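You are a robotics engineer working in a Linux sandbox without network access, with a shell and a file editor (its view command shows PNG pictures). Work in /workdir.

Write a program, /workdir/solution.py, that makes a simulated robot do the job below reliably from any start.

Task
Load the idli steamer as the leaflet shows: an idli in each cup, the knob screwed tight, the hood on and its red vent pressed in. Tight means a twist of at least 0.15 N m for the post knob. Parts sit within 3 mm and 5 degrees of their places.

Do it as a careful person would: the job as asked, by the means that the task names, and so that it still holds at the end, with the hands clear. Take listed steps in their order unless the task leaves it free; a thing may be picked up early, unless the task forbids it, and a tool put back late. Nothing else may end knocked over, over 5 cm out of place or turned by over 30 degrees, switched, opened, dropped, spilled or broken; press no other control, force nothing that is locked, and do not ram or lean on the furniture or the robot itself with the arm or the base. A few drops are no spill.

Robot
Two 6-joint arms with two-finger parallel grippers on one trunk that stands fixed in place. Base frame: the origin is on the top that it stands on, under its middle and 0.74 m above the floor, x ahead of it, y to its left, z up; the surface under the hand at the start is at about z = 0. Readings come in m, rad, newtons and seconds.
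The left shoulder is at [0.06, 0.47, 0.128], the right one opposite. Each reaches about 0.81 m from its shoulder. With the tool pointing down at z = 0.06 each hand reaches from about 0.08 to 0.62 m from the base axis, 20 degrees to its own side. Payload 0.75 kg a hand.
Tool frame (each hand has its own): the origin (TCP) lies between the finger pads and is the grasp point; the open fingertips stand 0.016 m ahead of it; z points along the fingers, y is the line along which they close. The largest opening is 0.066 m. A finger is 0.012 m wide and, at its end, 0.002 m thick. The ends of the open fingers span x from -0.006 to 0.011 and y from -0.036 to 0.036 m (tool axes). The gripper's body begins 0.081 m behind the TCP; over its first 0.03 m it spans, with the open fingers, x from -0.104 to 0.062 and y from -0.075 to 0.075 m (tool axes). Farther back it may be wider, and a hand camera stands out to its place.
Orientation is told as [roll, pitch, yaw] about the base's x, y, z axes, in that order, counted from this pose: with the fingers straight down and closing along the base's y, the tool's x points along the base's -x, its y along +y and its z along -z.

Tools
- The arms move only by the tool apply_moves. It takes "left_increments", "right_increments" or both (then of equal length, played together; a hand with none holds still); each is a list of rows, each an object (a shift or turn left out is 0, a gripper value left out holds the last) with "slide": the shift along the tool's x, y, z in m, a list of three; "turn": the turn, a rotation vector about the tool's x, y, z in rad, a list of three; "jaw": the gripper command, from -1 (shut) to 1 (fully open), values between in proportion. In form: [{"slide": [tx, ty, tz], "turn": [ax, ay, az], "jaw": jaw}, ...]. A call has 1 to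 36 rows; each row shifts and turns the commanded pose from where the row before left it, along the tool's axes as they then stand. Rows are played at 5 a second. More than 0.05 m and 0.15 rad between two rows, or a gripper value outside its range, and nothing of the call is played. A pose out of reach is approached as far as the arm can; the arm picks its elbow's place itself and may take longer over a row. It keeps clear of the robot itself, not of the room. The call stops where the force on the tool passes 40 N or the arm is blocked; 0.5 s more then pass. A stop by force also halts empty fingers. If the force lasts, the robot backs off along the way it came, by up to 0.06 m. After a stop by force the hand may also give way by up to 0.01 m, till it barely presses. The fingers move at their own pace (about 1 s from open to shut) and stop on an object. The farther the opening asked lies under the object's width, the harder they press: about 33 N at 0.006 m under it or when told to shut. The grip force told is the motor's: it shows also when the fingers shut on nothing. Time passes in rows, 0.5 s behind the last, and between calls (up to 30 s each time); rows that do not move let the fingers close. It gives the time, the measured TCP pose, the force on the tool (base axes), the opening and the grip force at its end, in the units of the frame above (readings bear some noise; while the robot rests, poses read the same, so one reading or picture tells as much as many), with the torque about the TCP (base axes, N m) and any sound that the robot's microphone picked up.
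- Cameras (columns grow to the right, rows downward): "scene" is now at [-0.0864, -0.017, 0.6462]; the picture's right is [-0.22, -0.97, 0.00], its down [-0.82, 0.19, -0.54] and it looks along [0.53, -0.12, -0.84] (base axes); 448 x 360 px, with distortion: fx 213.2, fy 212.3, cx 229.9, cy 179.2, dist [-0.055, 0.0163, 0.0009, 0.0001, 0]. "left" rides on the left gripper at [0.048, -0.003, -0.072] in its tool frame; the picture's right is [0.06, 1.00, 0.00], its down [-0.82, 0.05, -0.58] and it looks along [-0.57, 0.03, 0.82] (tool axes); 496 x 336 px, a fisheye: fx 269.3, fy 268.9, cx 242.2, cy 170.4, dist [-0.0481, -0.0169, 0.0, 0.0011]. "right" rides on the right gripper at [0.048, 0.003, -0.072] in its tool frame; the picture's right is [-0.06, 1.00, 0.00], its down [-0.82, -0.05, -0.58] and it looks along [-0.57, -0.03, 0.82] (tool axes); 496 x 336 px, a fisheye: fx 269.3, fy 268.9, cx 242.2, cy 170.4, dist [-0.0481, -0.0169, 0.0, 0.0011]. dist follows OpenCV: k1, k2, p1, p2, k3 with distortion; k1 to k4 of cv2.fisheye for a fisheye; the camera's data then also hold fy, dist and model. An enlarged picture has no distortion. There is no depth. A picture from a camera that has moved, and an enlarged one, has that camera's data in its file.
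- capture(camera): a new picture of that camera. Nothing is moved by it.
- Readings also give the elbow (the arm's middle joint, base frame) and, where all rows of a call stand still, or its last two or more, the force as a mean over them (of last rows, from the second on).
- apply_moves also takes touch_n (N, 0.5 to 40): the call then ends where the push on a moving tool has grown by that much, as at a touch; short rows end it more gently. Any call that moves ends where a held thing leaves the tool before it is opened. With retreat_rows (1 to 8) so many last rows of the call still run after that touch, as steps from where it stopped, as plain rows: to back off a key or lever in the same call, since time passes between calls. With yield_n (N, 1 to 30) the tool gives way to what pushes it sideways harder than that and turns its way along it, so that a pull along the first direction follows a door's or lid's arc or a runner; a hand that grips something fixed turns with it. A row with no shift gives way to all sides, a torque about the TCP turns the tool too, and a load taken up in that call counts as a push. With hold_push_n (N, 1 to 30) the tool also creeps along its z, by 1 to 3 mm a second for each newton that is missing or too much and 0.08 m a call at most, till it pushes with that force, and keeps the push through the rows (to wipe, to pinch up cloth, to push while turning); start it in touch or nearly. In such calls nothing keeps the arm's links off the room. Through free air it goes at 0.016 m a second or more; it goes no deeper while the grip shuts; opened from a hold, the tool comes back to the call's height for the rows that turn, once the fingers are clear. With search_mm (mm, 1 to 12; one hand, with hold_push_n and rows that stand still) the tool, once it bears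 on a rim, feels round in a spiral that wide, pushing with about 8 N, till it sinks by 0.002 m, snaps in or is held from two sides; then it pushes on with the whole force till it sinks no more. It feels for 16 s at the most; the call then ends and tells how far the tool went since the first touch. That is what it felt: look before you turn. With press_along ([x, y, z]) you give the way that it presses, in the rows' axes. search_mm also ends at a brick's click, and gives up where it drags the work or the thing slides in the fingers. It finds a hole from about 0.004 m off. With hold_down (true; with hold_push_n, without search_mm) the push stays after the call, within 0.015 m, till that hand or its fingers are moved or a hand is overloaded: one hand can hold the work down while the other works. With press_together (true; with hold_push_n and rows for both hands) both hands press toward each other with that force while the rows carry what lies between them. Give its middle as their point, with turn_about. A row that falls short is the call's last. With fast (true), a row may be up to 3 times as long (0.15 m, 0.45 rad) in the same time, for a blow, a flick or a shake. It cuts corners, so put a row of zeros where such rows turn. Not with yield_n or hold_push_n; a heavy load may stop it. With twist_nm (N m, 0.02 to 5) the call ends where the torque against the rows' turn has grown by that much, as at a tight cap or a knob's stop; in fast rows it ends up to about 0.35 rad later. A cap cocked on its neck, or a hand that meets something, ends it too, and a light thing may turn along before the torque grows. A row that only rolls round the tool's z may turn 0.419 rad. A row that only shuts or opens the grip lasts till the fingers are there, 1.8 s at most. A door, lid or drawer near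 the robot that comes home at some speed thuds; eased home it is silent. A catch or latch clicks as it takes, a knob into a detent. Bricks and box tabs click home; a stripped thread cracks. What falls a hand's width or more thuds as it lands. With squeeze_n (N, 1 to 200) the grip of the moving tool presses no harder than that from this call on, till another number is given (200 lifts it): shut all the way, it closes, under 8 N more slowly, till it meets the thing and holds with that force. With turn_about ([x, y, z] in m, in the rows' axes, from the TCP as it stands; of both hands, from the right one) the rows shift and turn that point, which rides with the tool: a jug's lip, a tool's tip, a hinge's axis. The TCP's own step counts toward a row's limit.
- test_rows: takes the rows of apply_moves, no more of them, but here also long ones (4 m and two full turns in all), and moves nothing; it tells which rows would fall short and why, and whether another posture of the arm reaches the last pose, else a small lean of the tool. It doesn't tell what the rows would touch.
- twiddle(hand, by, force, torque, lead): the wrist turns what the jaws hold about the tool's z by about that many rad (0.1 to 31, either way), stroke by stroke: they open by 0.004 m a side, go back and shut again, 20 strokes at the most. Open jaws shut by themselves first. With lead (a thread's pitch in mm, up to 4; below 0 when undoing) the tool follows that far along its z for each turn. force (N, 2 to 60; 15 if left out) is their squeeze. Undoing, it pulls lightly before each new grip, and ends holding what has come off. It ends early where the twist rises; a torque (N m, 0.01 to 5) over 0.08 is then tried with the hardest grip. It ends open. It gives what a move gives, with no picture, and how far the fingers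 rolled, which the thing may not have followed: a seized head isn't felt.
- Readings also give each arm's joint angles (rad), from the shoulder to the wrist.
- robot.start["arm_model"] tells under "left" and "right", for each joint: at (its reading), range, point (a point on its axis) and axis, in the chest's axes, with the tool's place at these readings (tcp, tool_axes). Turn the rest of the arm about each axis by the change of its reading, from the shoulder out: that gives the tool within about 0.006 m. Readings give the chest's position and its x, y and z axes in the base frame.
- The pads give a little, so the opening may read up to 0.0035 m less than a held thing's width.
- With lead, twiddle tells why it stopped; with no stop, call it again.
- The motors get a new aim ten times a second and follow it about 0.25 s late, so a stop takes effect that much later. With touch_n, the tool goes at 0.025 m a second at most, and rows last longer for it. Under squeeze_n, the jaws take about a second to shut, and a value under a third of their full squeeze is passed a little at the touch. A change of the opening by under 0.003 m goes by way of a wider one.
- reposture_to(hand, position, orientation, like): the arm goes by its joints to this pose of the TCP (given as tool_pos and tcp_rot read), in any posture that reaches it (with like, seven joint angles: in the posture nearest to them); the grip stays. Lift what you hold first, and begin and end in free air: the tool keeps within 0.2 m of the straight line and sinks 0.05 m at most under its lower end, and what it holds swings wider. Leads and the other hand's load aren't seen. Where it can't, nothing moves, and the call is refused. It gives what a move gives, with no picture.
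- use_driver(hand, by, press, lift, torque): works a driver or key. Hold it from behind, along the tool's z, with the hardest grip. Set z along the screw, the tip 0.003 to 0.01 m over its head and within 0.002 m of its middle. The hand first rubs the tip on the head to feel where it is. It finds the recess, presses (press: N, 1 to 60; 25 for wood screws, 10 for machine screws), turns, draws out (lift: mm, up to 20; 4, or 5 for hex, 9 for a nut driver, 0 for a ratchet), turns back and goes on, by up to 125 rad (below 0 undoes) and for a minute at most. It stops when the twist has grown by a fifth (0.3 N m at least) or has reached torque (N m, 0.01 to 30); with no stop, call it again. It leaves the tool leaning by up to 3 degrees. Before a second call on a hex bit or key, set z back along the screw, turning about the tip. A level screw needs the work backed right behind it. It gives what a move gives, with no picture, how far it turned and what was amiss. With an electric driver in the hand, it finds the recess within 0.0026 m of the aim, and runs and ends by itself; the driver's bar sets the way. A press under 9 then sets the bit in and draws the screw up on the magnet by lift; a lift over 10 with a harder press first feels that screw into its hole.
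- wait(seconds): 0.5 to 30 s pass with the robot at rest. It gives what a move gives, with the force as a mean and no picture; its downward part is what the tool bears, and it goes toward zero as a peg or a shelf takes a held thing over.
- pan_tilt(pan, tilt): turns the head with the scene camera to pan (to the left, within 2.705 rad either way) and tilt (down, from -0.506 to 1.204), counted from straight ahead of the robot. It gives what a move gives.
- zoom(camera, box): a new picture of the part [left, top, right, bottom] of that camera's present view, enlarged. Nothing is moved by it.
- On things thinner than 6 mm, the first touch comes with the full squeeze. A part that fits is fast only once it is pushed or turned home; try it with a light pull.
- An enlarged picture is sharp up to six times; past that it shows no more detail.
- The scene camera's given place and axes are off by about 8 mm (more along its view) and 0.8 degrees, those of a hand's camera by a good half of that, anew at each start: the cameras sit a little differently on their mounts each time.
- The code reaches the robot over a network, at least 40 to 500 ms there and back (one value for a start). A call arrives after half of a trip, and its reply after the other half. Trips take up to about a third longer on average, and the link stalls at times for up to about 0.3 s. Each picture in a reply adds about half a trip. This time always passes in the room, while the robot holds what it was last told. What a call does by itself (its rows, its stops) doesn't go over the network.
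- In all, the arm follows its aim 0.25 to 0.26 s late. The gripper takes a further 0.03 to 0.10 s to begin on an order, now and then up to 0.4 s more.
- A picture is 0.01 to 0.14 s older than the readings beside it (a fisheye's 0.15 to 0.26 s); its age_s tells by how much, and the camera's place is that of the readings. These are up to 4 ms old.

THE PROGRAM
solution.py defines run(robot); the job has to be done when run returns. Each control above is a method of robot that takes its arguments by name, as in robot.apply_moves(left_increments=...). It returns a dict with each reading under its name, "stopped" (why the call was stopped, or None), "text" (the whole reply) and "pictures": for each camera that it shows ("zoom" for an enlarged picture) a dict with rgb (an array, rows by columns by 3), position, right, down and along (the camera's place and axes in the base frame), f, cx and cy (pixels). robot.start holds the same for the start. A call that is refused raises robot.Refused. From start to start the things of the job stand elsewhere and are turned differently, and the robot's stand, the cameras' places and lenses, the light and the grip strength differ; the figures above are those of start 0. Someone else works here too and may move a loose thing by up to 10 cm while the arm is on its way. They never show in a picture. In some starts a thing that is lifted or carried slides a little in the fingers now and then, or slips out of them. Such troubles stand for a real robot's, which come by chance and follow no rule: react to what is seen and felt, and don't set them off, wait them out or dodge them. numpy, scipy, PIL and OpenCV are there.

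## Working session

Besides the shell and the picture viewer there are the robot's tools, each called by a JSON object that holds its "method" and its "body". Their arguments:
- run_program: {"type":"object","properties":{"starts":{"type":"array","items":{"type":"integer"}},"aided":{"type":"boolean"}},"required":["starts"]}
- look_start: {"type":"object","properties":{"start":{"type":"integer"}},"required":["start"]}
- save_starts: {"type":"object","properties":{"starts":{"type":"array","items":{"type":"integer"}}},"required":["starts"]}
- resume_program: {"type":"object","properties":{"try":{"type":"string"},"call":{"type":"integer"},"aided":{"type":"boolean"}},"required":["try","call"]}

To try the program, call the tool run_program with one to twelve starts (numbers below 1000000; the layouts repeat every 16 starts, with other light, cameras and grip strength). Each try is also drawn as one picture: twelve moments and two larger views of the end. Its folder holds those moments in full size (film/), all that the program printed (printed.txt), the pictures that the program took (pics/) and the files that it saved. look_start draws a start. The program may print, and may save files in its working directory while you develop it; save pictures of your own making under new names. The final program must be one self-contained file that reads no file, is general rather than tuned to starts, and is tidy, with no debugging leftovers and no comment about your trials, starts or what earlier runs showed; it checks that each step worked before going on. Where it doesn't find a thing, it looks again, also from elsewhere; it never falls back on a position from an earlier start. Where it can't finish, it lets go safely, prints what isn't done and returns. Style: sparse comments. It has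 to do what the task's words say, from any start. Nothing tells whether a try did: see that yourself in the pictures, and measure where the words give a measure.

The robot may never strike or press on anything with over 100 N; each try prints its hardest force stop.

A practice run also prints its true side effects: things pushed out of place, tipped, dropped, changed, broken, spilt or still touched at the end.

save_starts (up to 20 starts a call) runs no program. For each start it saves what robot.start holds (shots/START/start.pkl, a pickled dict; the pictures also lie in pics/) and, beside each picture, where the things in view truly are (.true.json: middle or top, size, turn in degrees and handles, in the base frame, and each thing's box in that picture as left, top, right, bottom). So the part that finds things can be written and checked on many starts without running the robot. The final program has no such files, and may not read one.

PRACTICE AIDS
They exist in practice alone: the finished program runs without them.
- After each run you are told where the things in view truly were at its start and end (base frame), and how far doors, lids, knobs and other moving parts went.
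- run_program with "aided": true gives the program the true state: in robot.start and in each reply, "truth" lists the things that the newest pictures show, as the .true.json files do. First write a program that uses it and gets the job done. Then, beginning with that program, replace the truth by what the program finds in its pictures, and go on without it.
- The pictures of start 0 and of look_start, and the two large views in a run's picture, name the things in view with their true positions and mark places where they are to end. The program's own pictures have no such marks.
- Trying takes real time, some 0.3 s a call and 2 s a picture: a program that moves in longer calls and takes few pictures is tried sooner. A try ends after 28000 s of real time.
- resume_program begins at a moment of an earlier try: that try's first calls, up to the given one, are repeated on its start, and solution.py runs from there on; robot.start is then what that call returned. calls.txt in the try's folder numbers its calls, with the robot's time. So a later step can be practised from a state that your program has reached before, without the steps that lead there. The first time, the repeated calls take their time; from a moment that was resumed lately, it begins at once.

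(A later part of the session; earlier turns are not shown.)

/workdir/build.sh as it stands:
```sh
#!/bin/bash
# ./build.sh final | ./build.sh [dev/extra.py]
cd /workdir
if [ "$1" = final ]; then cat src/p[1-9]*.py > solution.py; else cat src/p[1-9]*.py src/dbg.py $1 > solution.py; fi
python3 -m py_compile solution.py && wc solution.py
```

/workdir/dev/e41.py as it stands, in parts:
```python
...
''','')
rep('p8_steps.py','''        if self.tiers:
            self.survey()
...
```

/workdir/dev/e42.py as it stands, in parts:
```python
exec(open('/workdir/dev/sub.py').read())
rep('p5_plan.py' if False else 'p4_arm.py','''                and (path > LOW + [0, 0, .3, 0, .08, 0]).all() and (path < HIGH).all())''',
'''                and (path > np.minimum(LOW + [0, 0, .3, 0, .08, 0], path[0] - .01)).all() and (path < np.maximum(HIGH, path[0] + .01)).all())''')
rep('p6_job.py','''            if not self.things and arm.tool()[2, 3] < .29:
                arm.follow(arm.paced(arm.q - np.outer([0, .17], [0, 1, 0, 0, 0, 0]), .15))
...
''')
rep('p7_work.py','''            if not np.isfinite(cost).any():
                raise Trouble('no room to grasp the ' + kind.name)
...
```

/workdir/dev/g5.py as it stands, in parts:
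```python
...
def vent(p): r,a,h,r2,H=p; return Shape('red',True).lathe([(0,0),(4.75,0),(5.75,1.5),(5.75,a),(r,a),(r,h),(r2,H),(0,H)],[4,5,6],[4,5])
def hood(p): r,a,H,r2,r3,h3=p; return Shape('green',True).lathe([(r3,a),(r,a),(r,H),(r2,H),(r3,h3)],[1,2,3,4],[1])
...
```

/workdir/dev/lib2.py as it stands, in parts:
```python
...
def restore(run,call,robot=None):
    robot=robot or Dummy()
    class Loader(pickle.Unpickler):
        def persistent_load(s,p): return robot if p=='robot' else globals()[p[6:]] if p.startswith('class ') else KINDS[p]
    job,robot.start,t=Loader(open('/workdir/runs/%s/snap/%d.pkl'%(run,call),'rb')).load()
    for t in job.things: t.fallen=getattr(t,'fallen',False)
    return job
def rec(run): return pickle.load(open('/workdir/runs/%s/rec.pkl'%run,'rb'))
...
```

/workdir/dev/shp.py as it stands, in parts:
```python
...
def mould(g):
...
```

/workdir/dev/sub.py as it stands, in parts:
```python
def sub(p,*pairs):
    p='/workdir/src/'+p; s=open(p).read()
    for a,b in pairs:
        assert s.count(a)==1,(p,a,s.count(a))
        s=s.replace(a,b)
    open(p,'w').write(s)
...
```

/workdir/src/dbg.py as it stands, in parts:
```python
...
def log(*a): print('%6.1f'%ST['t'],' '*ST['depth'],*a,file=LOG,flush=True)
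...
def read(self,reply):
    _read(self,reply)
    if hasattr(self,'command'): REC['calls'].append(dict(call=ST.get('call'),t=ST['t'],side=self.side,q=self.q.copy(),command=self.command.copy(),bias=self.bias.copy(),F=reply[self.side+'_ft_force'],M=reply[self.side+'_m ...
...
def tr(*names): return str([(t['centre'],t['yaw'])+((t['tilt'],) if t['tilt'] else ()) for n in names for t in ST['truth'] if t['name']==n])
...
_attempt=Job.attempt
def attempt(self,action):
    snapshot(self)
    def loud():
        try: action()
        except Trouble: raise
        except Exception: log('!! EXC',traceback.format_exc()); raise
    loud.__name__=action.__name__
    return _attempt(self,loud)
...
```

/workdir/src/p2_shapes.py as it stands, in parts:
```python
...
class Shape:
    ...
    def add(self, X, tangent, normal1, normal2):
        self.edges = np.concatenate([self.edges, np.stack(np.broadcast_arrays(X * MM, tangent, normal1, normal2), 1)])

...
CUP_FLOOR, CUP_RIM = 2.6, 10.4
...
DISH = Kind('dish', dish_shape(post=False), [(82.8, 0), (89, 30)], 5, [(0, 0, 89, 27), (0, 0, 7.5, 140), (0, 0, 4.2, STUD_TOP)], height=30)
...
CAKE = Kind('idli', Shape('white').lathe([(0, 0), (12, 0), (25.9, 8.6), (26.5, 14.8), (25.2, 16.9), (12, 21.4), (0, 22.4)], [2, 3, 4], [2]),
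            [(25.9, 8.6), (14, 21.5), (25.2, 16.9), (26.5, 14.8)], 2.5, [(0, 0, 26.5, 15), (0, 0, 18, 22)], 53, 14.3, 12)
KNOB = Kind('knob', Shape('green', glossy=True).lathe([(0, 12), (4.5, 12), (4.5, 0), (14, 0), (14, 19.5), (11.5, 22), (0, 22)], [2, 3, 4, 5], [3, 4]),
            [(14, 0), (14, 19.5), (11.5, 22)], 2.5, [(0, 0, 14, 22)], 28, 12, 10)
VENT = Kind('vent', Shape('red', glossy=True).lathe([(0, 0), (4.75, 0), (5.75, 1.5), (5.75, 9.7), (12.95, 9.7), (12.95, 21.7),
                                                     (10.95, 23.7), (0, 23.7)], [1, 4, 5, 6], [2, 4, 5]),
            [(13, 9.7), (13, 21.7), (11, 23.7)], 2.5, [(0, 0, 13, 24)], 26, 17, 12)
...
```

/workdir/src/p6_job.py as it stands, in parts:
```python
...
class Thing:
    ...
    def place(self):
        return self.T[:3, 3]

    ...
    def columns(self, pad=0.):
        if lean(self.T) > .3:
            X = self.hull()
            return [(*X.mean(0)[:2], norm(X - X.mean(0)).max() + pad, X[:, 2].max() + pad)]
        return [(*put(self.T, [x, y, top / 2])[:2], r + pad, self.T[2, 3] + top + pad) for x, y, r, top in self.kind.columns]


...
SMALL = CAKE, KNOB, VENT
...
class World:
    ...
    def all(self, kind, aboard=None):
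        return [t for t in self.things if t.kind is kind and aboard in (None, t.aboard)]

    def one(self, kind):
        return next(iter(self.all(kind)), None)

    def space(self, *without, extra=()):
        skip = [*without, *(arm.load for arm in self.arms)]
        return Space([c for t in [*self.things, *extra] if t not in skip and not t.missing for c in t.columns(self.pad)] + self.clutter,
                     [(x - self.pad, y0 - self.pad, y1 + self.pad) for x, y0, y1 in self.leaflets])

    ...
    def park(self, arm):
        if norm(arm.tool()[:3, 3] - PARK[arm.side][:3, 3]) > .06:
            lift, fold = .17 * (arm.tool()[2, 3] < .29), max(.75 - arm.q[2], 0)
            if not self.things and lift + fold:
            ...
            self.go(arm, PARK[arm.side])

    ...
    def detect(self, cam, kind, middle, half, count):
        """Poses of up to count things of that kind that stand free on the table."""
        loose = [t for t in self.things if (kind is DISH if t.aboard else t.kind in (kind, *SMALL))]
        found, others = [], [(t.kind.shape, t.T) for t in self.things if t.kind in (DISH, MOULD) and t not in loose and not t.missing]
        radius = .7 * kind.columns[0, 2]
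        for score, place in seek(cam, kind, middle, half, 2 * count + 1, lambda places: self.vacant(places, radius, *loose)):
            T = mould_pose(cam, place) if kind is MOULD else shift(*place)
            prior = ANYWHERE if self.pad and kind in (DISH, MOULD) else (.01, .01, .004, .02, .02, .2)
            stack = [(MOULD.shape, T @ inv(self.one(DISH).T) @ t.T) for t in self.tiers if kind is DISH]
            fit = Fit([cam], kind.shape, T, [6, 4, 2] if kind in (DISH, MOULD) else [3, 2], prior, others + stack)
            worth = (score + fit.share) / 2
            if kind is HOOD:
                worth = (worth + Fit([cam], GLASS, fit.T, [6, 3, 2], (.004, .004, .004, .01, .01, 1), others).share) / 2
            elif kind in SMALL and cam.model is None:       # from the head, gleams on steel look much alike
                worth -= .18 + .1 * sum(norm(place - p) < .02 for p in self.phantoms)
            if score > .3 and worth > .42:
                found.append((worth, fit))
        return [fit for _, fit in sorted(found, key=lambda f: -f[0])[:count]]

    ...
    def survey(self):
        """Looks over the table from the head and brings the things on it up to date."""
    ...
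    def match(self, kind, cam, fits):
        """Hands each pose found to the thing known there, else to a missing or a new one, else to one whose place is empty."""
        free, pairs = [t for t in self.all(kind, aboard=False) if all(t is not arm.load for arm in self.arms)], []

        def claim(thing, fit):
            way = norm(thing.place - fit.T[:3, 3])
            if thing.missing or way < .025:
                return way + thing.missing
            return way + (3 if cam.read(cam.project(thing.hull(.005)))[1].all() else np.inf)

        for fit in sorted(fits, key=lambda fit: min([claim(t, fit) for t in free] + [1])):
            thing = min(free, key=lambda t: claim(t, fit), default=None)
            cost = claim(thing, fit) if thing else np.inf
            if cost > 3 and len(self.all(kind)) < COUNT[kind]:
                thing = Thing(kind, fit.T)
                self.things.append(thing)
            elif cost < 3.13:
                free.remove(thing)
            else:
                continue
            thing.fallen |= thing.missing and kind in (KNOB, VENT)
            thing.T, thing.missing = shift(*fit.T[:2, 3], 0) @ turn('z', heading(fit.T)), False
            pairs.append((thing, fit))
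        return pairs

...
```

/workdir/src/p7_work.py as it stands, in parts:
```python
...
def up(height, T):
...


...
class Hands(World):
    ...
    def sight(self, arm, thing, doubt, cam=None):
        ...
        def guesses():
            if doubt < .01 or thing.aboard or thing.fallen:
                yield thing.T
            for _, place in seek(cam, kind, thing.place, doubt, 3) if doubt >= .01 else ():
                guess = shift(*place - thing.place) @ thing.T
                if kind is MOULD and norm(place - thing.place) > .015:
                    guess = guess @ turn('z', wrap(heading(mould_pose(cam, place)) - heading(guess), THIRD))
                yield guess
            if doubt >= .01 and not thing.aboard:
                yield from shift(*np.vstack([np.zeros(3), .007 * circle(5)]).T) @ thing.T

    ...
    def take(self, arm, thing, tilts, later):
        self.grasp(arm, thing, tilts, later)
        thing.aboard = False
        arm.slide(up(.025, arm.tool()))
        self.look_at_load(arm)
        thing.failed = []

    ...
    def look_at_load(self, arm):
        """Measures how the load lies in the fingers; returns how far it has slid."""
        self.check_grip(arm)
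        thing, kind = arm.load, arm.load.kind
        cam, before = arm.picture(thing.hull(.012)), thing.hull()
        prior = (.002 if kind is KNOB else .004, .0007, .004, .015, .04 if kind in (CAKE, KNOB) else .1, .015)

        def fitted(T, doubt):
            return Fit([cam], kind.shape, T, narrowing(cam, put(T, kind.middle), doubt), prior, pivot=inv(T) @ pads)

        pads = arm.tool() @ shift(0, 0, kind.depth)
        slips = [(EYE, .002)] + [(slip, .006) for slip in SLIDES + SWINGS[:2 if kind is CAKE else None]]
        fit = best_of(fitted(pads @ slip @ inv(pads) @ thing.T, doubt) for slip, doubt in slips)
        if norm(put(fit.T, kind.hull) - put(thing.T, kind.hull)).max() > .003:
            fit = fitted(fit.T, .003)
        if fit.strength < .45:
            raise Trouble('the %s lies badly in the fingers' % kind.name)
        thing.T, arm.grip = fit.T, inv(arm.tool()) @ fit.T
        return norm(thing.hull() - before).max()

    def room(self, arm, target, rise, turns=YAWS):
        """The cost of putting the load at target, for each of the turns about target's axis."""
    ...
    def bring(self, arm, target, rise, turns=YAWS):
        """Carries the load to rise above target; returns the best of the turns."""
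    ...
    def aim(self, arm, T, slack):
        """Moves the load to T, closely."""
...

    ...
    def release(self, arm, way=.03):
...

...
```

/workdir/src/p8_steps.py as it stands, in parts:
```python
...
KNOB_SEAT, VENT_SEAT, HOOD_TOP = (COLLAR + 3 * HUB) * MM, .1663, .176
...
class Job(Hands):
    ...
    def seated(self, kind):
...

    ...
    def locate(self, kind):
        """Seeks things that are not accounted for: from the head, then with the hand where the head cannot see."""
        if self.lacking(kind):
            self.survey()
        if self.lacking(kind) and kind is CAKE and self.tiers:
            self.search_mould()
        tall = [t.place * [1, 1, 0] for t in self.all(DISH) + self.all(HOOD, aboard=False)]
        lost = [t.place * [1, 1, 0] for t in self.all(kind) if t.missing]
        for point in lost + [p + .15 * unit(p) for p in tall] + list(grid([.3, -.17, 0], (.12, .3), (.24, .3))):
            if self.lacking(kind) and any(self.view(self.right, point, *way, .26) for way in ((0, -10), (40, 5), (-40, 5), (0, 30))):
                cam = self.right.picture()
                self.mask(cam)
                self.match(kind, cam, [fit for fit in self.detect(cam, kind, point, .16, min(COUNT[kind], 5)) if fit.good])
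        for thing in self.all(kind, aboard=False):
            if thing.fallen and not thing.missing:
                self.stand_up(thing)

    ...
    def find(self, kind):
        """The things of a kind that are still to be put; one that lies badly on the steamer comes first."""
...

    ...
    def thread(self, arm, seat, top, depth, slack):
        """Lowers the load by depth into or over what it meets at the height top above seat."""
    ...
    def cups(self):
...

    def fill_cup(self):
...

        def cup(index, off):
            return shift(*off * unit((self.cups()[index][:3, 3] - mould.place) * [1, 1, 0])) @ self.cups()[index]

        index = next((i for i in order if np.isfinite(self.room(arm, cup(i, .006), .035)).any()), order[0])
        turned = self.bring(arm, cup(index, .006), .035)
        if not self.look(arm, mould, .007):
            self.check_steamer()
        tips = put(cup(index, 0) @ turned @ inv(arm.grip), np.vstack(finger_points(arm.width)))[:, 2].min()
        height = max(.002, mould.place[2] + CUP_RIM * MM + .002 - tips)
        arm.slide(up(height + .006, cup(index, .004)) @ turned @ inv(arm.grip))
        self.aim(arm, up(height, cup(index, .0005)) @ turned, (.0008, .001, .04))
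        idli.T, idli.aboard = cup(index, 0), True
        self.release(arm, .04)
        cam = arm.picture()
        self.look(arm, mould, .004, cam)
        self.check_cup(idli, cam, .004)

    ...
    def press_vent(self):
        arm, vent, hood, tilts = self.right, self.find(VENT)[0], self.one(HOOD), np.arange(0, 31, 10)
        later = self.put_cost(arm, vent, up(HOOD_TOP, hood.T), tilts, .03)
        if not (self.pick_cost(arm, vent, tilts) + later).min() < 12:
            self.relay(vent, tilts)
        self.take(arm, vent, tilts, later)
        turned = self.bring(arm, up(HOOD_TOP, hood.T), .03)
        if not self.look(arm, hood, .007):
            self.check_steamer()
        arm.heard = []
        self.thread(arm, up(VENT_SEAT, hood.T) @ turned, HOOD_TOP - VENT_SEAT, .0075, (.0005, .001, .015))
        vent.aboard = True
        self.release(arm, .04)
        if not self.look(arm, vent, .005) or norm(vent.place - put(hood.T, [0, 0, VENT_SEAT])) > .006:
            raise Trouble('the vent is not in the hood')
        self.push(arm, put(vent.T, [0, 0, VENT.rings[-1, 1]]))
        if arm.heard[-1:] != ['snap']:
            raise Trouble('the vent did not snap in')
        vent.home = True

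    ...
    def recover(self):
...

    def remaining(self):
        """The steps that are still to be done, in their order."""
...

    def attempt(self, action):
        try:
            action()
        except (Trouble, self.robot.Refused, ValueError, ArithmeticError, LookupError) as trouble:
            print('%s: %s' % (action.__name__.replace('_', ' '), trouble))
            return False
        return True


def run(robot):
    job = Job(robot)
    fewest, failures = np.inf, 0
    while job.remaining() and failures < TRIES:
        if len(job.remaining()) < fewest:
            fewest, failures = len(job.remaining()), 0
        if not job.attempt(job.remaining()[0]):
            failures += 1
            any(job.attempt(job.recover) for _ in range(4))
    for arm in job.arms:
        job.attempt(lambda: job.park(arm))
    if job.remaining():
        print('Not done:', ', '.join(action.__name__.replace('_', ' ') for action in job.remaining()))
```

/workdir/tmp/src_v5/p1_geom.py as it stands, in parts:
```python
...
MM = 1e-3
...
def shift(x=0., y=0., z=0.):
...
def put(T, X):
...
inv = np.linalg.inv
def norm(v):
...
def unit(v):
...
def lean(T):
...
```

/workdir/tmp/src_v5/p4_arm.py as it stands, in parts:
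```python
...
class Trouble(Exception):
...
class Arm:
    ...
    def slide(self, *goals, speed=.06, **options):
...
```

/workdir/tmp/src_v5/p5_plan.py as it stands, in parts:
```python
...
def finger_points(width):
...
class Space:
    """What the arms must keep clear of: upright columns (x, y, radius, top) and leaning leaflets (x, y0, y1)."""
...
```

{"method": "resume_program", "body": {"try": "024_start139", "call": 100, "aided": true}}

```text
start 139: the program ran to its end; ended at 241 s after 34 calls; force stops 0; side effects: none; picture: runs/026_start139/film.png
truly, at the start (base frame, m): steamer dish middle [0.325, -0.11, 0.079], turned -90.0 degrees; idli mould middle [0.229, 0.06, 0.021], turned -90.0 degrees; idli middle [0.186, -0.261, 0.016], turned 13.0 degrees; idli middle [0.084, -0.07, 0.011], turned -174.0 degrees; idli middle [0.005, -0.291, 0.011], turned -5.0 degrees; idli mould middle [0.25, 0.217, 0.021], turned -55.0 degrees; idli middle [0.456, -0.487, 0.011], turned 38.0 degrees; idli middle [0.208, -0.341, 0.015], turned 95.0 degrees; idli middle [0.1, -0.324, 0.011], turned -4.0 degrees; idli mould middle [0.423, 0.237, 0.021], turned -82.0 degrees; idli middle [0.286, -0.363, 0.015], turned 116.0 degrees; idli middle [0.469, -0.261, 0.011], turned -154.0 degrees; idli middle [0.271, -0.45, 0.015], turned -3.0 degrees; steamer hood middle [0.46, 0.05, 0.088], turned -90.0 degrees; post knob middle [0.164, -0.048, 0.011], turned 5.0 degrees; steam vent middle [0.093, -0.233, 0.012], turned 23.0 degrees
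truly, at the end (base frame, m): steamer dish middle [0.379, -0.114, 0.079], turned -90.0 degrees; idli mould middle [0.229, 0.06, 0.021], turned -90.0 degrees; idli middle [0.186, -0.261, 0.016], turned 13.0 degrees; idli middle [0.084, -0.07, 0.011], turned -174.0 degrees; idli middle [0.005, -0.291, 0.011], turned -5.0 degrees; idli mould middle [0.25, 0.217, 0.021], turned -55.0 degrees; idli middle [0.208, -0.341, 0.015], turned 95.0 degrees; idli middle [0.1, -0.324, 0.011], turned -4.0 degrees; idli mould middle [0.423, 0.237, 0.021], turned -82.0 degrees; idli middle [0.286, -0.363, 0.015], turned 116.0 degrees; idli middle [0.469, -0.261, 0.011], turned -154.0 degrees; idli middle [0.271, -0.45, 0.015], turned -3.0 degrees; steamer hood middle [0.46, 0.05, 0.088], turned -90.0 degrees; post knob middle [0.251, -0.074, 0.011], turned -148.0 degrees; steam vent middle [0.112, -0.234, 0.013], turned 96.0 degrees; peg block middle [0.182, -0.16, 0.008], turned -90.0 degrees
EXC tempt
    snapshot(self)
    ~~~~~~~~^^^^^^
  File "solution.py", line 1910, in snapshot
    Saver(open('snap/%d.pkl'%n,'wb')).dump((job,job.robot.start,ST['t']))
    ~~~~~~~~~~~~~~~~~~~~~~~~~~~~~~~~~~~~~~^^^^^^^^^^^^^^^^^^^^^^^^^^^^^^^
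AttributeError: Can't get local object 'DEV.<locals>.<lambda>'
```

```bash
cd /workdir && grep -E "FOUND|AFTER|toppled|!!|##|> set_down|Trace|Error| go |lower|slid" runs/026_start139/dbg.txt | cut -c1-200
```

```text
 159.6    go right at [ 175.2 -101.6   74.5] yaw 73 tilt -0 off [-5.1  0.8  5.7]
 159.6   toppled True lean 180 az 13 at [ 169.8 -109.9   10. ] [([0.175, -0.112, 0.011], 15.0, 180)]
 172.2    go right at [155.3 -70.   52.5] yaw 110 tilt -45 off [-1.7  1.   0.7]
 179.6    look_at_load slid 4.0 middle in tool [-0.5  0.2 11.4] rot [-142.5  179.4] F [-0.2  1.4 -3.1] w 27.3
 179.6   > set_down right [240.  -62.6  14. ]
 188.4    go right at [240.5 -65.4  50.5] yaw -60 tilt 52 off [-1.2  0.7  4.3]
 188.4    look_at_load slid 4.8 middle in tool [-0.5  0.3  8.8] rot [-134.7 -179.5] F [-1.1 -6.5  0.1] w 27.3
 191.4    lower to 12.0 off [-0.7 -0.6  2.6] [-0.8 -0.1  0.3] F [-0.5  2.   5.6] w 27.3
 200.6    go right at [249.3 -65.   74.5] yaw 65 tilt -0 off [ 0.1 -0.8  1.6]
 200.6   toppled True lean 89 az -59 at [247.2 -70.1  13.3] [([0.252, -0.072, 0.014], -150.0, 89)]
 211.3    go right at [ 253.4 -105.    61.7] yaw -59 tilt -34 off [0.7 1.  3. ]
 218.7    look_at_load slid 1.1 middle in tool [-1.   0.2  9.2] rot [-56.6   0.6] F [ 0.2  0.4 -3.1] w 27.2
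 218.7   > set_down right [246. -73.   0.]
 223.6    go right at [239.4 -68.2  46.2] yaw -37 tilt 57 off [0.9 3.2 2.9]
 223.6    look_at_load slid 0.2 middle in tool [-0.9  0.2  9.2] rot [-56.9   1. ] F [0.  1.  0.3] w 27.2
 226.0    lower to -2.0 off [0.5 0.7 2.7] [-0.1 -0.3  0.4] F [-1.1 -3.7  6.9] w 27.2
 240.5    go right at [250.4 -63.8  74.5] yaw 65 tilt -0 off [-0.7  1.6  2.4]
 240.5   toppled False lean 0 az 171 at [245.5 -71.7  12.4] [([0.251, -0.074, 0.011], -148.0)]
 240.5  AFTER [([0.251, -0.074, 0.011], -148.0)]
 240.5  Traceback (most recent call last):
AttributeError: Can't get local object 'DEV.<locals>.<lambda>'
```

```bash
cd /workdir && python3 - <<'E'
exec(open('/workdir/dev/lib2.py').read())
job=restore('022_start139',44); print(np.array(job.clutter)*1000)
R=rec('026_start139')
print([(c,t['centre'],t['yaw']) for c,tr in R['truth'] for t in tr if t['name']=='peg block'][::4])
print({t['name'] for c,tr in R['truth'] for t in tr})
E
ls runs/026_start139/snap; ls runs/026_start139/film | tr '\n' ' '
```

```text
[[ 184.16 -156.06   26.25   22.  ]
 [ 413.79  376.47   27.44   22.  ]]
[]
{'idli mould', 'steamer hood', 'steamer dish', 'steam vent', 'idli', 'post knob'}
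100.pkl
134.pkl
00_82s.png 01_93s.png 02_98s.png 03_116s.png 04_122s.png 05_136s.png 06_143s.png 07_172s.png 08_188s.png 09_211s.png 10_224s.png 11_241s.png 
```

View /workdir/runs/026_start139/film.png

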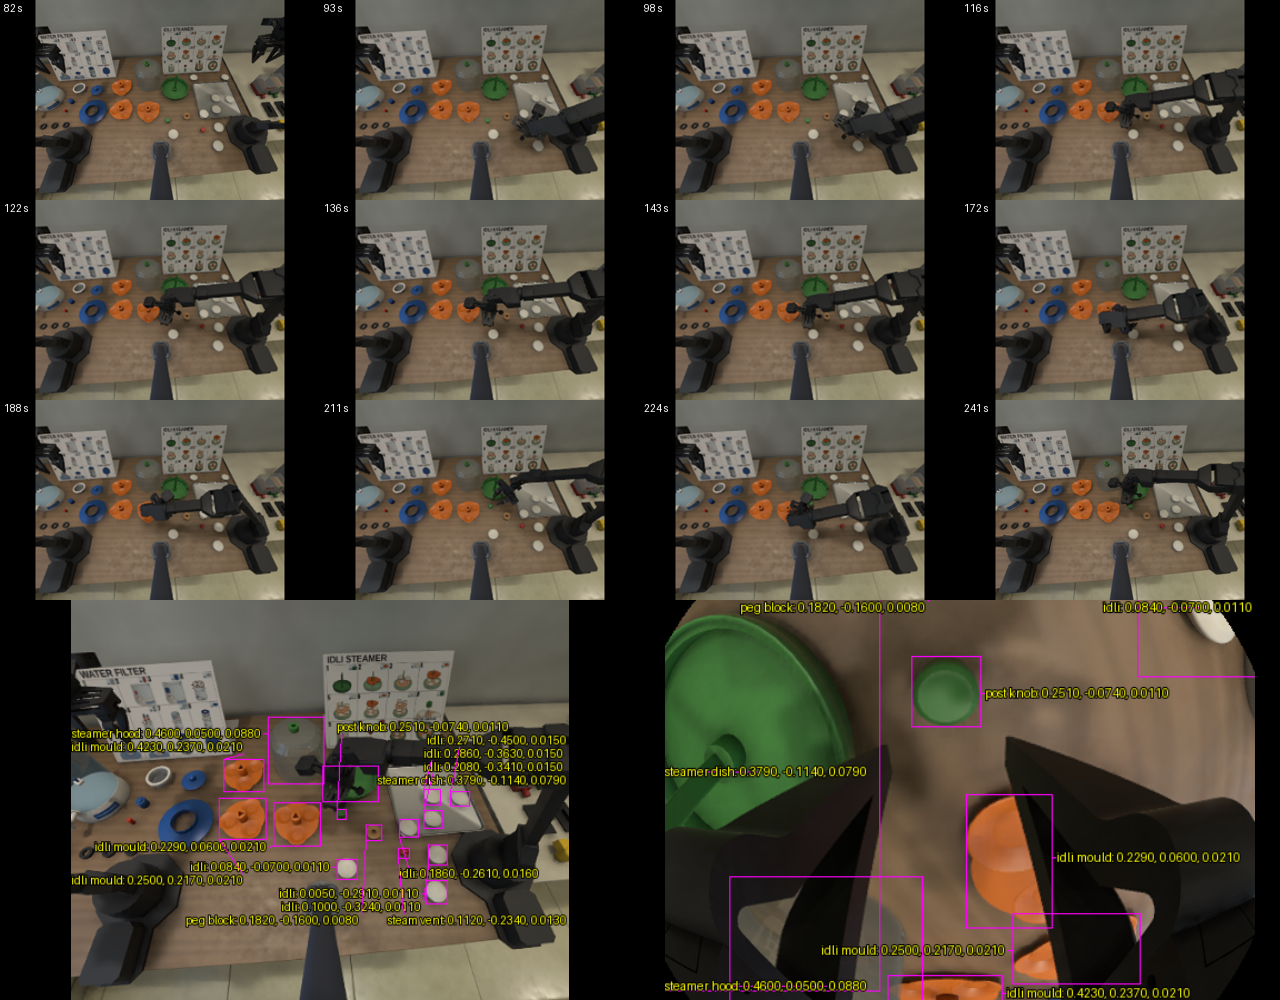

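```bash
cd /workdir && cat > dev/x34.py <<'E'

BLIND=set(); _det=Job.detect
Job.detect=lambda self,cam,kind,*a: [] if kind in BLIND and cam.model is None else _det(self,cam,kind,*a)
def steps(job,n):
    for _ in range(n):
        if not job.attempt(job.remaining()[0]): any(job.attempt(job.recover) for _ in range(4))
        log('STATE',len(job.remaining()),[(t['centre'],t['tilt']) for t in ST['truth'] if t['name']=='idli' and t['centre'][2]>.02])
def DEV(robot):
    job=restore(robot,'023_start139',118); arm=job.right
    for kind,name in ((VENT,'steam vent'),(KNOB,'post knob')):
        BLIND.add(kind); job.things.remove(job.one(kind))
        job.attempt(lambda: job.find(kind)); BLIND.clear()
        log('FOUND',job.one(kind) and job.one(kind).place*1000,tr(name))
    job.survey()
    for off,h in ((.014,.03),(.02,.02)):
        idli=min(job.find(CAKE),key=lambda t:norm(t.place-[.25,-.4,0])); job.take(arm,idli,np.arange(0,11,5),0)
        cup=[c for c in job.cups() if all(norm(t.place-c[:3,3])>.02 for t in job.seated(CAKE))][0]
        way=np.cross([0,0,1],unit(cup[:3,3]-job.tiers[-1].place))
        job.bring(arm,shift(*off*way)@up(h,cup),.0); job.release(arm); idli.missing=True
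        job.recover(); log('DROPPED',[(t['centre'],t['tilt']) for t in ST['truth'] if t['name']=='idli' and t['centre'][2]>.02])
        n=len(job.remaining())
        for _ in range(4):
            if len(job.remaining())==n: steps(job,1)
    steps(job,2)
E
./build.sh dev/x34.py
```

```text
  1974  12432 102044 solution.py
```

{"method": "resume_program", "body": {"try": "023_start139", "call": 118, "aided": true}}

```text
start 139: the program ran to its end; ended at 480 s after 192 calls; force stops 0; side effects: none; picture: runs/027_start139/film.png
truly, at the start (base frame, m): steamer dish middle [0.325, -0.11, 0.079], turned -90.0 degrees; idli mould middle [0.229, 0.06, 0.021], turned -90.0 degrees; idli middle [0.186, -0.261, 0.016], turned 13.0 degrees; idli middle [0.084, -0.07, 0.011], turned -174.0 degrees; idli middle [0.005, -0.291, 0.011], turned -5.0 degrees; idli mould middle [0.25, 0.217, 0.021], turned -55.0 degrees; idli middle [0.456, -0.487, 0.011], turned 38.0 degrees; idli middle [0.208, -0.341, 0.015], turned 95.0 degrees; idli middle [0.1, -0.324, 0.011], turned -4.0 degrees; idli mould middle [0.423, 0.237, 0.021], turned -82.0 degrees; idli middle [0.286, -0.363, 0.015], turned 116.0 degrees; idli middle [0.469, -0.261, 0.011], turned -154.0 degrees; idli middle [0.271, -0.45, 0.015], turned -3.0 degrees; steamer hood middle [0.46, 0.05, 0.088], turned -90.0 degrees; post knob middle [0.164, -0.048, 0.011], turned 5.0 degrees; steam vent middle [0.093, -0.233, 0.012], turned 23.0 degrees
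truly, at the end (base frame, m): steamer dish middle [0.37, -0.135, 0.079], turned -85.0 degrees; idli mould middle [0.364, -0.136, 0.041], turned -84.0 degrees; idli middle [0.186, -0.261, 0.016], turned 13.0 degrees; idli middle [0.084, -0.07, 0.011], turned -174.0 degrees; idli middle [0.005, -0.291, 0.011], turned -5.0 degrees; idli mould middle [0.364, -0.135, 0.083], turned -85.0 degrees; idli middle [0.456, -0.487, 0.011], turned 38.0 degrees; idli middle [0.208, -0.341, 0.015], turned 95.0 degrees; idli middle [0.1, -0.324, 0.011], turned -4.0 degrees; idli mould middle [0.423, 0.237, 0.021], turned -82.0 degrees; idli middle [0.395, -0.171, 0.034], turned 111.0 degrees; idli middle [0.385, -0.096, 0.034], turned 104.0 degrees; idli middle [0.325, -0.14, 0.034], turned 67.0 degrees; steamer hood middle [0.46, 0.05, 0.088], turned -90.0 degrees; post knob middle [0.164, -0.048, 0.011], turned 5.0 degrees; steam vent middle [0.093, -0.233, 0.012], turned 23.0 degrees
<lambda>: no vent was found
<lambda>: no knob was found
```

```bash
cd /workdir && grep -vE "f[0-9]{3}_look|snapshot" runs/027_start139/dbg.txt | cut -c1-190 | head -130
```

```text
 204.4  > survey
 210.3   go right at [ 300. -470.  300.] yaw -0 tilt -0 off [-1.2  2.3  1.3]
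 210.3     detect dish 1 of 1 [(array([ 366.4, -133. ]), np.float64(0.94))]
 216.3  go right at [ 494.7 -220.3  175.1] yaw 73 tilt 5 off [ 0.7 -2.5 -0.8]
 219.2  go right at [496.6 -34.9 183.8] yaw 45 tilt 30 off [ 1.2 -1.  -3.2]
 224.4  go right at [ 187.5 -470.   179.3] yaw -0 tilt -10 off [ 0.9 -0.6 -0. ]
 227.5  go right at [ 427.5 -470.   179.3] yaw -0 tilt -10 off [-0.3  3.1 -2.3]
 231.8  go right at [ 182.8 -163.   179.3] yaw 68 tilt -10 off [ 1.2 -1.1 -3.3]
 235.2  go right at [ 425.8 -165.2  179.3] yaw 40 tilt -10 off [0.8 1.  1.8]
 238.9  go right at [158.5  22.6 142.2] yaw 79 tilt 30 off [ 0.4 -3.6 -7.6]
 241.8  go right at [348.9  11.4 169.9] yaw 59 tilt 30 off [ 0.  -0.9  3.2]
 241.8  FOUND None [([0.093, -0.233, 0.012], 23.0)]
 241.8  > survey
 246.6   go right at [ 300. -470.  300.] yaw -0 tilt -0 off [0.7 1.2 2.8]
 246.6     detect dish 1 of 1 [(array([ 366.5, -133.1]), np.float64(0.93))]
 252.8  go right at [ 494.7 -220.3  175.1] yaw 73 tilt 5 off [-0.3  1.8  1.5]
 255.6  go right at [496.2 -35.  183.8] yaw 45 tilt 30 off [-0.6  0.3 -2.1]
 260.8  go right at [ 187.5 -470.   179.3] yaw -0 tilt -10 off [ 1.2  2.8 -2. ]
 263.9  go right at [ 427.5 -470.   179.3] yaw -0 tilt -10 off [-1.3  1.5 -1.9]
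 268.2  go right at [ 182.8 -163.   179.3] yaw 68 tilt -10 off [ 4.3 -1.2 -2.5]
 271.6  go right at [ 425.8 -165.2  179.3] yaw 40 tilt -10 off [0.4 1.  1.9]
 275.3  go right at [158.5  22.6 142.2] yaw 79 tilt 30 off [ 0.3 -4.2 -7.1]
 278.2  go right at [348.9  11.4 169.9] yaw 59 tilt 30 off [-0.3  0.3  4.2]
 278.2  FOUND None [([0.164, -0.048, 0.011], 5.0)]
 278.2  > survey
 283.1   go right at [ 300. -470.  300.] yaw -0 tilt -0 off [0.5 3.  3.4]
 283.1     detect dish 1 of 1 [(array([ 366.3, -133. ]), np.float64(0.92))]
 283.1  > take right idli[ 287. -363.    0.]  
 288.3   go right at [ 286.6 -363.4   76.3] yaw 23 tilt -0 off [-0.2 -1.9  1.2]
 288.3   f001_sight white share 0.89/0.89 n 89 at [ 282.4 -359.6    2.8] moved [-0.4 -0.4  2.8] lean 2.4 turned 0.0
 295.9   look_at_load slid 3.7 middle in tool [-0.7  0.2  7.7] rot [-1.5  2.4] F [ 0.2 -0.4 -3.2] w 51.9
 299.0  go right at [ 323.1 -150.8   76.8] yaw 20 tilt 1 off [-0.2 -2.1 -2.6]
 299.0  look_at_load slid 0.1 middle in tool [-0.7  0.2  7.6] rot [-1.5  2.3] F [-3.3 -3.9 -0.9] w 51.9
 302.2  > recover
 304.4   > survey
 308.3    go right at [ 300. -470.  300.] yaw -0 tilt -0 off [-1.1  3.4  3.9]
 308.3      detect dish 1 of 1 [(array([ 366.3, -133. ]), np.float64(0.92))]
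 308.3      detect idli 7 of 9 [(array([ 208.3, -342.6]), np.float64(1.0))]
 308.3  DROPPED [([0.326, -0.145, 0.035], 8), ([0.387, -0.097, 0.034], 1)]
 308.3  > fill_cup
 308.3   > draw_steamer
 308.3   > survey
 308.3      detect dish 1 of 1 [(array([ 366.3, -133. ]), np.float64(0.93))]
 308.3      detect idli 7 of 9 [(array([ 208.3, -342.6]), np.float64(1.0))]
 308.3   > search_mould
 308.3    > inspect
 316.6     go right at [ 362.5 -135.   199.7] yaw 48 tilt -5 off [ 2.4 -1.9 -0.9]
 316.6     f005_sight orange share 0.86/0.86 n 240 at [ 364.6 -131.1   21.1] moved [-0.5  1.  -1. ] lean 0.9 turned -0.9
 316.6     f006_sight green share 0.81/0.81 n 226 at [ 364.6 -130.9   -0.1] moved [ 0.4 -0.1 -1.4] lean 0.1 turned -0.0
 316.6      steamer [ 364.5 -130.9   -0.1] yaw 35.5 top askew [-1.2] true [([0.37, -0.136, 0.079], -85.0)] [(-1.0, 1)]
 316.6    f007_search_mould white share 1.00/1.00 n 79 at [ 320.2 -141.1   22.9] moved [-0.7 -0.8 -3.8] lean 5.8 turned 0.0
 316.6   > take right idli[ 320. -141.   23.]  
 320.3    go right at [ 310.7 -151.3   97.2] yaw 53 tilt 14 off [ 0.4 -2.7 -2.7]
 320.3    f008_sight white share 1.00/1.00 n 87 at [ 320.3 -144.3   24.4] moved [ 0.1 -3.1  1.5] lean 7.5 turned 0.0
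 327.6    look_at_load slid 1.0 middle in tool [-2.1  0.2 10.6] rot [-19.3   0.6] F [-0.5  0.  -4.2] w 52.1
 333.4   go right at [ 389.7 -176.2   81.6] yaw 56 tilt 19 off [0.4 2.  4.9]
 333.4   look_at_load slid 0.0 middle in tool [-2.1  0.2 10.6] rot [-19.3   0.7] F [ 0.3 -0.6  1.7] w 52.1
 333.4   f011_sight orange share 1.00/1.00 n 65 at [ 365.  -133.5   21.3] moved [ 0.1 -2.3  1.6] lean 2.0 turned 1.5
 342.0    look_at_load slid 0.1 middle in tool [-2.1  0.2 10.6] rot [-19.4   0.7] F [-0.2 -1.1 -0.6] w 52.1
 342.0   aim off [ 0.3 -0.9 -0.6] [-0.   0.1 -0.4] F [-0.2 -1.1 -0.6] w 52.1
 345.4   f021_sight orange share 0.88/0.88 n 108 at [ 364.8 -134.    21.9] moved [-0.2 -0.5  0.6] lean 0.8 turned -0.8
 345.4   f022_sight white share 0.90/0.90 n 87 at [ 390.8 -169.4   24.1] moved [ 1.2 -0.4  0. ] lean 1.2 turned -0.0
 345.4  STATE 16 [([0.396, -0.172, 0.034], 1), ([0.386, -0.097, 0.034], 1)]
 345.4  > take right idli[ 273. -454.    0.]  
 353.2   go right at [ 281.  -446.1   75.4] yaw -136 tilt 10 off [1.6 3.5 3.9]
 353.2   f023_sight white share 0.97/0.95 n 87 at [ 267.  -447.9    4.3] moved [1.8 1.4 4.3] lean 3.2 turned -0.0
 361.9   look_at_load slid 2.7 middle in tool [ 1.1  0.2 11. ] rot [-7.8  0.9] F [ 0.  -0.1 -3.2] w 51.6
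 373.6  go right at [ 323.9 -158.2   70.5] yaw 50 tilt 8 off [ 1.4 -1.8 -2.1]
 373.6  look_at_load slid 0.2 middle in tool [ 1.1  0.2 11. ] rot [-7.7  1.2] F [0.7 0.  1.1] w 51.6
 376.5  > recover
 378.4   > survey
 382.2    go right at [ 300. -470.  300.] yaw -0 tilt -0 off [-0.5  1.9  2.6]
 382.2      detect dish 1 of 1 [(array([ 366.4, -133.1]), np.float64(0.94))]
 382.2      detect idli 6 of 8 [(array([ 208.3, -342.6]), np.float64(1.0))]
 382.2  DROPPED [([0.395, -0.172, 0.034], 0), ([0.385, -0.097, 0.034], 0), ([0.33, -0.154, 0.038], 20)]
 382.2  > fill_cup
 382.2   > draw_steamer
 382.2   > survey
 382.2      detect dish 1 of 1 [(array([ 366.5, -133.1]), np.float64(0.94))]
 382.2      detect idli 6 of 8 [(array([ 208.3, -342.6]), np.float64(1.0))]
 382.2   > search_mould
 382.2    > inspect
 390.1     go right at [ 362.2 -136.9  199.7] yaw 48 tilt -5 off [ 1.7 -0.9 -0.8]
 390.1     f026_sight orange share 0.88/0.88 n 222 at [ 364.3 -131.    21. ] moved [-0.6  2.9 -0.9] lean 0.1 turned 1.6
 390.1     f027_sight green share 0.85/0.85 n 230 at [ 364.6 -131.    -0. ] moved [ 0.4  0.  -1.2] lean 0.2 turned -0.0
 390.1      steamer [ 364.5 -131.    -0. ] yaw 35.5 top askew [1.2] true [([0.37, -0.136, 0.079], -85.0)] [(1.0, 0)]
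 390.1    f028_search_mould white share 0.98/0.98 n 88 at [ 325.4 -152.2   24.9] moved [ 0.7 -3.3 -1.9] lean 16.4 turned -0.0
 390.1   > take right idli[ 325. -152.   25.]  
 398.0    go right at [ 310.6 -156.1   98.5] yaw -111 tilt -12 off [ 1.9 -5.  -0.2]
 398.0    f029_sight white share 1.00/1.00 n 79 at [ 326.2 -154.9   27.1] moved [ 0.9 -2.8  2.2] lean 17.0 turned 0.0
 405.4    look_at_load slid 1.6 middle in tool [ 2.3  0.4 11.5] rot [24.7 -0.4] F [ 0.4 -0.2 -3.1] w 51.5
 418.1   go right at [ 312.2 -131.    81. ] yaw 126 tilt -25 off [0.2 1.5 2. ]
 418.1   look_at_load slid 0.3 middle in tool [ 2.2  0.4 11.6] rot [25.  -0.6] F [0.  1.1 1.9] w 51.5
 418.1   f032_sight orange share 0.86/0.86 n 139 at [ 364.1 -132.5   20.8] moved [-0.5 -1.6  1. ] lean 0.7 turned 0.2
 423.7    look_at_load slid 0.4 middle in tool [ 2.2  0.4 11.7] rot [25.8 -0.7] F [ 1.7  4.6 -1.2] w 51.5
 423.7   aim off [-0.5 -0.4 -0.6] [ 0.8  1.1 -0.3] F [ 1.7  4.6 -1.2] w 51.5
 427.4   f034_sight orange share 0.94/0.94 n 143 at [ 364.5 -133.3   21.4] moved [ 0.4 -0.7  0.6] lean 0.4 turned -0.1
 427.4   f035_sight white share 1.00/1.00 n 79 at [ 320.9 -138.7   22.5] moved [-1.1 -0.3 -1.2] lean 0.8 turned 0.0
 427.4  STATE 15 [([0.395, -0.171, 0.034], 0), ([0.385, -0.097, 0.034], 0), ([0.326, -0.141, 0.034], 0)]
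 427.4  > check_tier
 427.4   > inspect
 431.6    go right at [ 361.8 -136.3  199.7] yaw 48 tilt -5 off [-0.7  1.6  5.6]
 431.6    f036_sight orange share 0.96/0.96 n 240 at [ 366.8 -131.9   22.1] moved [2.2 1.4 0.7] lean 0.2 turned -0.0
 431.6    f037_sight green share 0.83/0.83 n 223 at [ 367.1 -131.9    1. ] moved [ 0.5  0.1 -1.2] lean 0.2 turned -0.0
 431.6     steamer [ 367.1 -131.8    1. ] yaw 35.5 top askew [1.3] true [([0.37, -0.136, 0.079], -85.0)] [(2.0, 0)]
 431.6   f038_sight white share 1.00/1.00 n 79 at [ 323.1 -137.    23.3] moved [-1.5 -0.1  0. ] lean 1.3 turned 0.0
 431.6   f039_sight white share 0.98/0.98 n 58 at [382.3 -92.2  23. ] moved [-1.7  0.2 -0.5] lean 0.9 turned 0.0
 431.6   f040_sight white share 1.00/1.00 n 89 at [ 392.8 -167.1   24. ] moved [ 0.  -0.9  0.6] lean 1.6 turned 0.0
 431.6  STATE 14 [([0.395, -0.171, 0.034], 0), ([0.385, -0.097, 0.034], 0), ([0.326, -0.141, 0.034], 0)]
 431.6  > stack_mould
 431.6   > survey
 435.9    go right at [ 300. -470.  300.] yaw -0 tilt -0 off [0.4 1.8 2.4]
 435.9      detect dish 1 of 1 [(array([ 366.4, -133. ]), np.float64(0.92))]
 435.9   > inspect
 441.8    go right at [ 364.3 -134.9  199.6] yaw 48 tilt -5 off [-0.5 -0.8 -3.3]
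 441.8    f041_sight orange share 0.96/0.96 n 217 at [ 364.1 -131.3   21. ] moved [-3.   0.4  0.2] lean 0.1 turned 0.3
 441.8    f042_sight green share 0.81/0.81 n 222 at [ 364.4 -131.3    0. ] moved [ 0.4 -0.  -1.2] lean 0.1 turned -0.0
 441.8     steamer [ 364.4 -131.3    0. ] yaw 35.5 top askew [1.6] true [([0.37, -0.136, 0.079], -85.0)] [(2.0, 0)]
 441.8   > take right mould[247. 222.   0.]  
 446.2    go right at [203.1 168.3  89.5] yaw 50 tilt 50 off [ 2.5 -3.8 -4. ]
 446.2    f043_sight orange share 0.98/0.98 n 171 at [247.5 223.4   1.1] moved [-3.8 -2.5  1.1] lean 0.3 turned -0.4
 457.7    look_at_load slid 1.7 middle in tool [2.1 0.  6. ] rot [-49.7   0. ] F [-0.1  1.5 -4. ] w 27.0
 464.2   go right at [ 361.4 -132.4  208.1] yaw 20 tilt 50 off [-1.7 -0.6  9.4]
 464.2   look_at_load slid 0.3 middle in tool [2.1 0.  6.2] rot [-49.8  -0. ] F [1.4 0.5 1.4] w 27.0
 464.2   > thread right [ 364.4 -131.3   61.8]   
 469.8     look_at_load slid 0.0 middle in tool [2.1 0.  6.2] rot [-49.8   0. ] F [-0.3  0.  -0.6] w 27.0
 469.8    aim off [-0.3 -0.6  0.5] [-0.2 -0.1 -0.2] F [-0.3  0.  -0.6] w 27.0
 471.9    lower to 144.6 off [ 0.1  0.3 -0.6] [-0.1  0.2 -0.2] F [-0.5  0.7  1.7] w 27.0
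 475.5   lower to 59.8 off [0.3 0.  2.7] [ 0.1 -0.  -0.1] F [-3.6 -1.2  6.4] w 27.0
 480.3   f048_sight orange share 0.98/0.98 n 168 at [ 364.4 -132.2   63.6] moved [-0.  -0.9  1.8] lean 0.1 turned -0.5
```

```bash
cd /workdir && python3 - <<'E'
exec(open('/workdir/dev/sub.py').read())
sub('p6_job.py',
("""        return Space([c for t in [*self.things, *extra] if t not in skip and not t.missing for c in t.columns(self.pad)] + self.clutter,
                     [(x""","""        return Space([c for t in [*self.things, *extra] if t not in skip and not t.missing for c in t.columns(self.pad)]
                     + [c for c in self.clutter if c not in skip], [(x"""),
("""        loose = [t for t in self.things if (kind is DISH if t.aboard else t.kind in (kind, *SMALL))]
""","""        loose = [t for t in self.things if (kind is DISH if t.aboard else t.kind in (kind, *SMALL))] + self.clutter
"""),
("""            thing.fallen |= thing.missing and kind in (KNOB, VENT)
""","""            self.clutter = [c for c in self.clutter if norm(fit.T[:2, 3] - c[:2]) > .025]
            thing.fallen |= thing.missing
"""))
sub('p7_work.py',
("        thing.aboard = False\n        arm.slide(up(.025","        thing.aboard = thing.fallen = False\n        arm.slide(up(.025"),
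("""        if fit.strength < .45:
            raise Trouble('the %s lies badly in the fingers' % kind.name)
""","""        if fit.strength < .45:
            if thing.fallen:        # it is only being put aside
                return 0.
            thing.fallen = True
            raise Trouble('the %s lies badly in the fingers' % kind.name)
"""),
("            if doubt < .01 or thing.aboard or thing.fallen:\n","            if doubt < .01 or thing.aboard or lean(thing.T) > .6:\n"),
)
sub('p8_steps.py',
("            if thing.fallen and not thing.missing:\n","            if thing.fallen and not thing.missing and kind in (KNOB, VENT):\n"),
("""        def cup(index, off):
            return shift(*off * unit((self.cups()[index][:3, 3] - mould.place) * [1, 1, 0])) @ self.cups()[index]
""","""        def cup(index, off):
            \"\"\"Where the idli is let go: with the fingertips over the cup's rim, off farther from the post.\"\"\"
            T = self.cups()[index]
            tips = put(T @ inv(arm.grip), np.vstack(finger_points(arm.width)))[:, 2].min()
            return up(max(.002, mould.place[2] + CUP_RIM * MM + .002 - tips), shift(*off * unit((T[:3, 3] - mould.place) * [1, 1, 0])) @ T)
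"""),
("""        tips = put(cup(index, 0) @ turned @ inv(arm.grip), np.vstack(finger_points(arm.width)))[:, 2].min()
        height = max(.002, mould.place[2] + CUP_RIM * MM + .002 - tips)
        arm.slide(up(height + .006, cup(index, .004)) @ turned @ inv(arm.grip))
        self.aim(arm, up(height, cup(index, .0005)) @ turned, (.0008, .001, .04))
        idli.T, idli.aboard = cup(index, 0), True
""","""        arm.slide(up(.006, cup(index, .004)) @ turned @ inv(arm.grip))
        self.aim(arm, cup(index, .0005) @ turned, (.0008, .001, .04))
        idli.T, idli.aboard = self.cups()[index], True
"""),
("""        self.thread(arm, up(VENT_SEAT, hood.T) @ turned, HOOD_TOP - VENT_SEAT, .0075, (.0005, .001, .015))
        vent.aboard = True
""","""        seat = self.thread(arm, up(VENT_SEAT, hood.T) @ turned, HOOD_TOP - VENT_SEAT, .0075, (.0005, .001, .015))
        vent.T, vent.aboard = up(.0015, seat), True
"""),
("""    def attempt(self, action):
        try:
            action()
""","""    def attempt(self, action, *arguments):
        try:
            action(*arguments)
"""),
("job.attempt(lambda: job.park(arm))","job.attempt(job.park, arm)"))
sub('dbg.py',("def attempt(self,action):","def attempt(self,action,*a):"),("try: action()","try: action(*a)"))
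E
grep -h "f[0-9]*_sight red" runs/0{18,20,22}*/dbg.txt | awk '$0 ~ /at \[.* (18[0-9]|19[0-9])\.[0-9]*\]/' | cut -c1-150 | head -30
```

```text
 945.8   f195_sight red share 0.96/0.96 n 74 at [ 307.7 -126.9  190.3] moved [ 1.   1.3 -3.7] lean 0.5 turned -0.0
 980.7   f166_sight red share 1.00/1.00 n 74 at [ 328.8 -113.5  190.9] moved [ 0.7  1.3 -2.7] lean 0.2 turned -0.0
 969.9   f213_sight red share 0.90/0.90 n 68 at [ 323.7 -113.9  189.7] moved [ 0.6  0.2 -3. ] lean 0.2 turned -0.0
 901.4   f201_sight red share 0.99/0.99 n 68 at [ 400.4 -221.7  189.9] moved [-0.6  0.  -2.4] lean 0.7 turned -0.0
1105.8   f162_sight red share 0.97/0.97 n 68 at [ 369.5 -162.5  189.2] moved [-0.3  0.3 -1.2] lean 0.4 turned -0.0
 893.2   f221_sight red share 0.96/0.96 n 74 at [ 322.3 -124.3  190.1] moved [-0.5 -0.2 -3.4] lean 0.5 turned 0.0
1230.7   f187_sight red share 1.00/1.00 n 74 at [ 338.9 -123.9  189.8] moved [ 0.5  0.1 -2.8] lean 0.4 turned -0.0
1169.1   f170_sight red share 0.99/0.99 n 74 at [ 371.4 -162.9  190.1] moved [ 0.4  0.6 -1.4] lean 0.3 turned -0.0
1212.7   f205_sight red share 0.96/0.96 n 74 at [ 369.1 -168.6  189.9] moved [-0.7 -0.7 -0.3] lean 0.4 turned -0.0
1195.8   f205_sight red share 0.81/0.81 n 68 at [ 363.4 -118.   189.7] moved [-0.1  0.1 -0.5] lean 0.3 turned -0.0
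1076.5   f197_sight red share 0.96/0.96 n 68 at [ 363.1 -166.3  189.7] moved [-0.1  0.3  0.6] lean 0.9 turned -0.0
 981.7   f236_sight red share 0.49/0.33 n 74 at [ 323.  -111.6  194.1] moved [-1.  -1.3 -0.5] lean 0.5 turned 0.0
 993.8    f237_sight red share 0.99/0.99 n 68 at [ 323.2 -110.9  189.7] moved [-0.8 -0.6 -4.8] lean 0.4 turned -0.0
1012.5   f242_sight red share 0.87/0.87 n 68 at [ 322.5 -111.8  189.9] moved [-0.5  0.7 -0.8] lean 0.4 turned -0.0
 999.5   f187_sight red share 1.00/1.00 n 74 at [ 316.1 -130.2  190.2] moved [ 0.6  0.5 -1.2] lean 0.4 turned -0.0
1101.2   f185_sight red share 0.96/0.96 n 74 at [ 335.7 -125.6  189.7] moved [ 0.2 -0.2 -1. ] lean 0.4 turned -0.0
1070.2   f159_sight red share 1.00/1.00 n 74 at [ 323.3 -110.7  190.1] moved [ 0.2  0.9 -2.6] lean 0.4 turned 0.0
1130.4   f190_sight red share 0.99/0.99 n 74 at [ 371.5 -161.8  189.4] moved [ 2.9  1.2 -2.8] lean 0.1 turned -0.0
```

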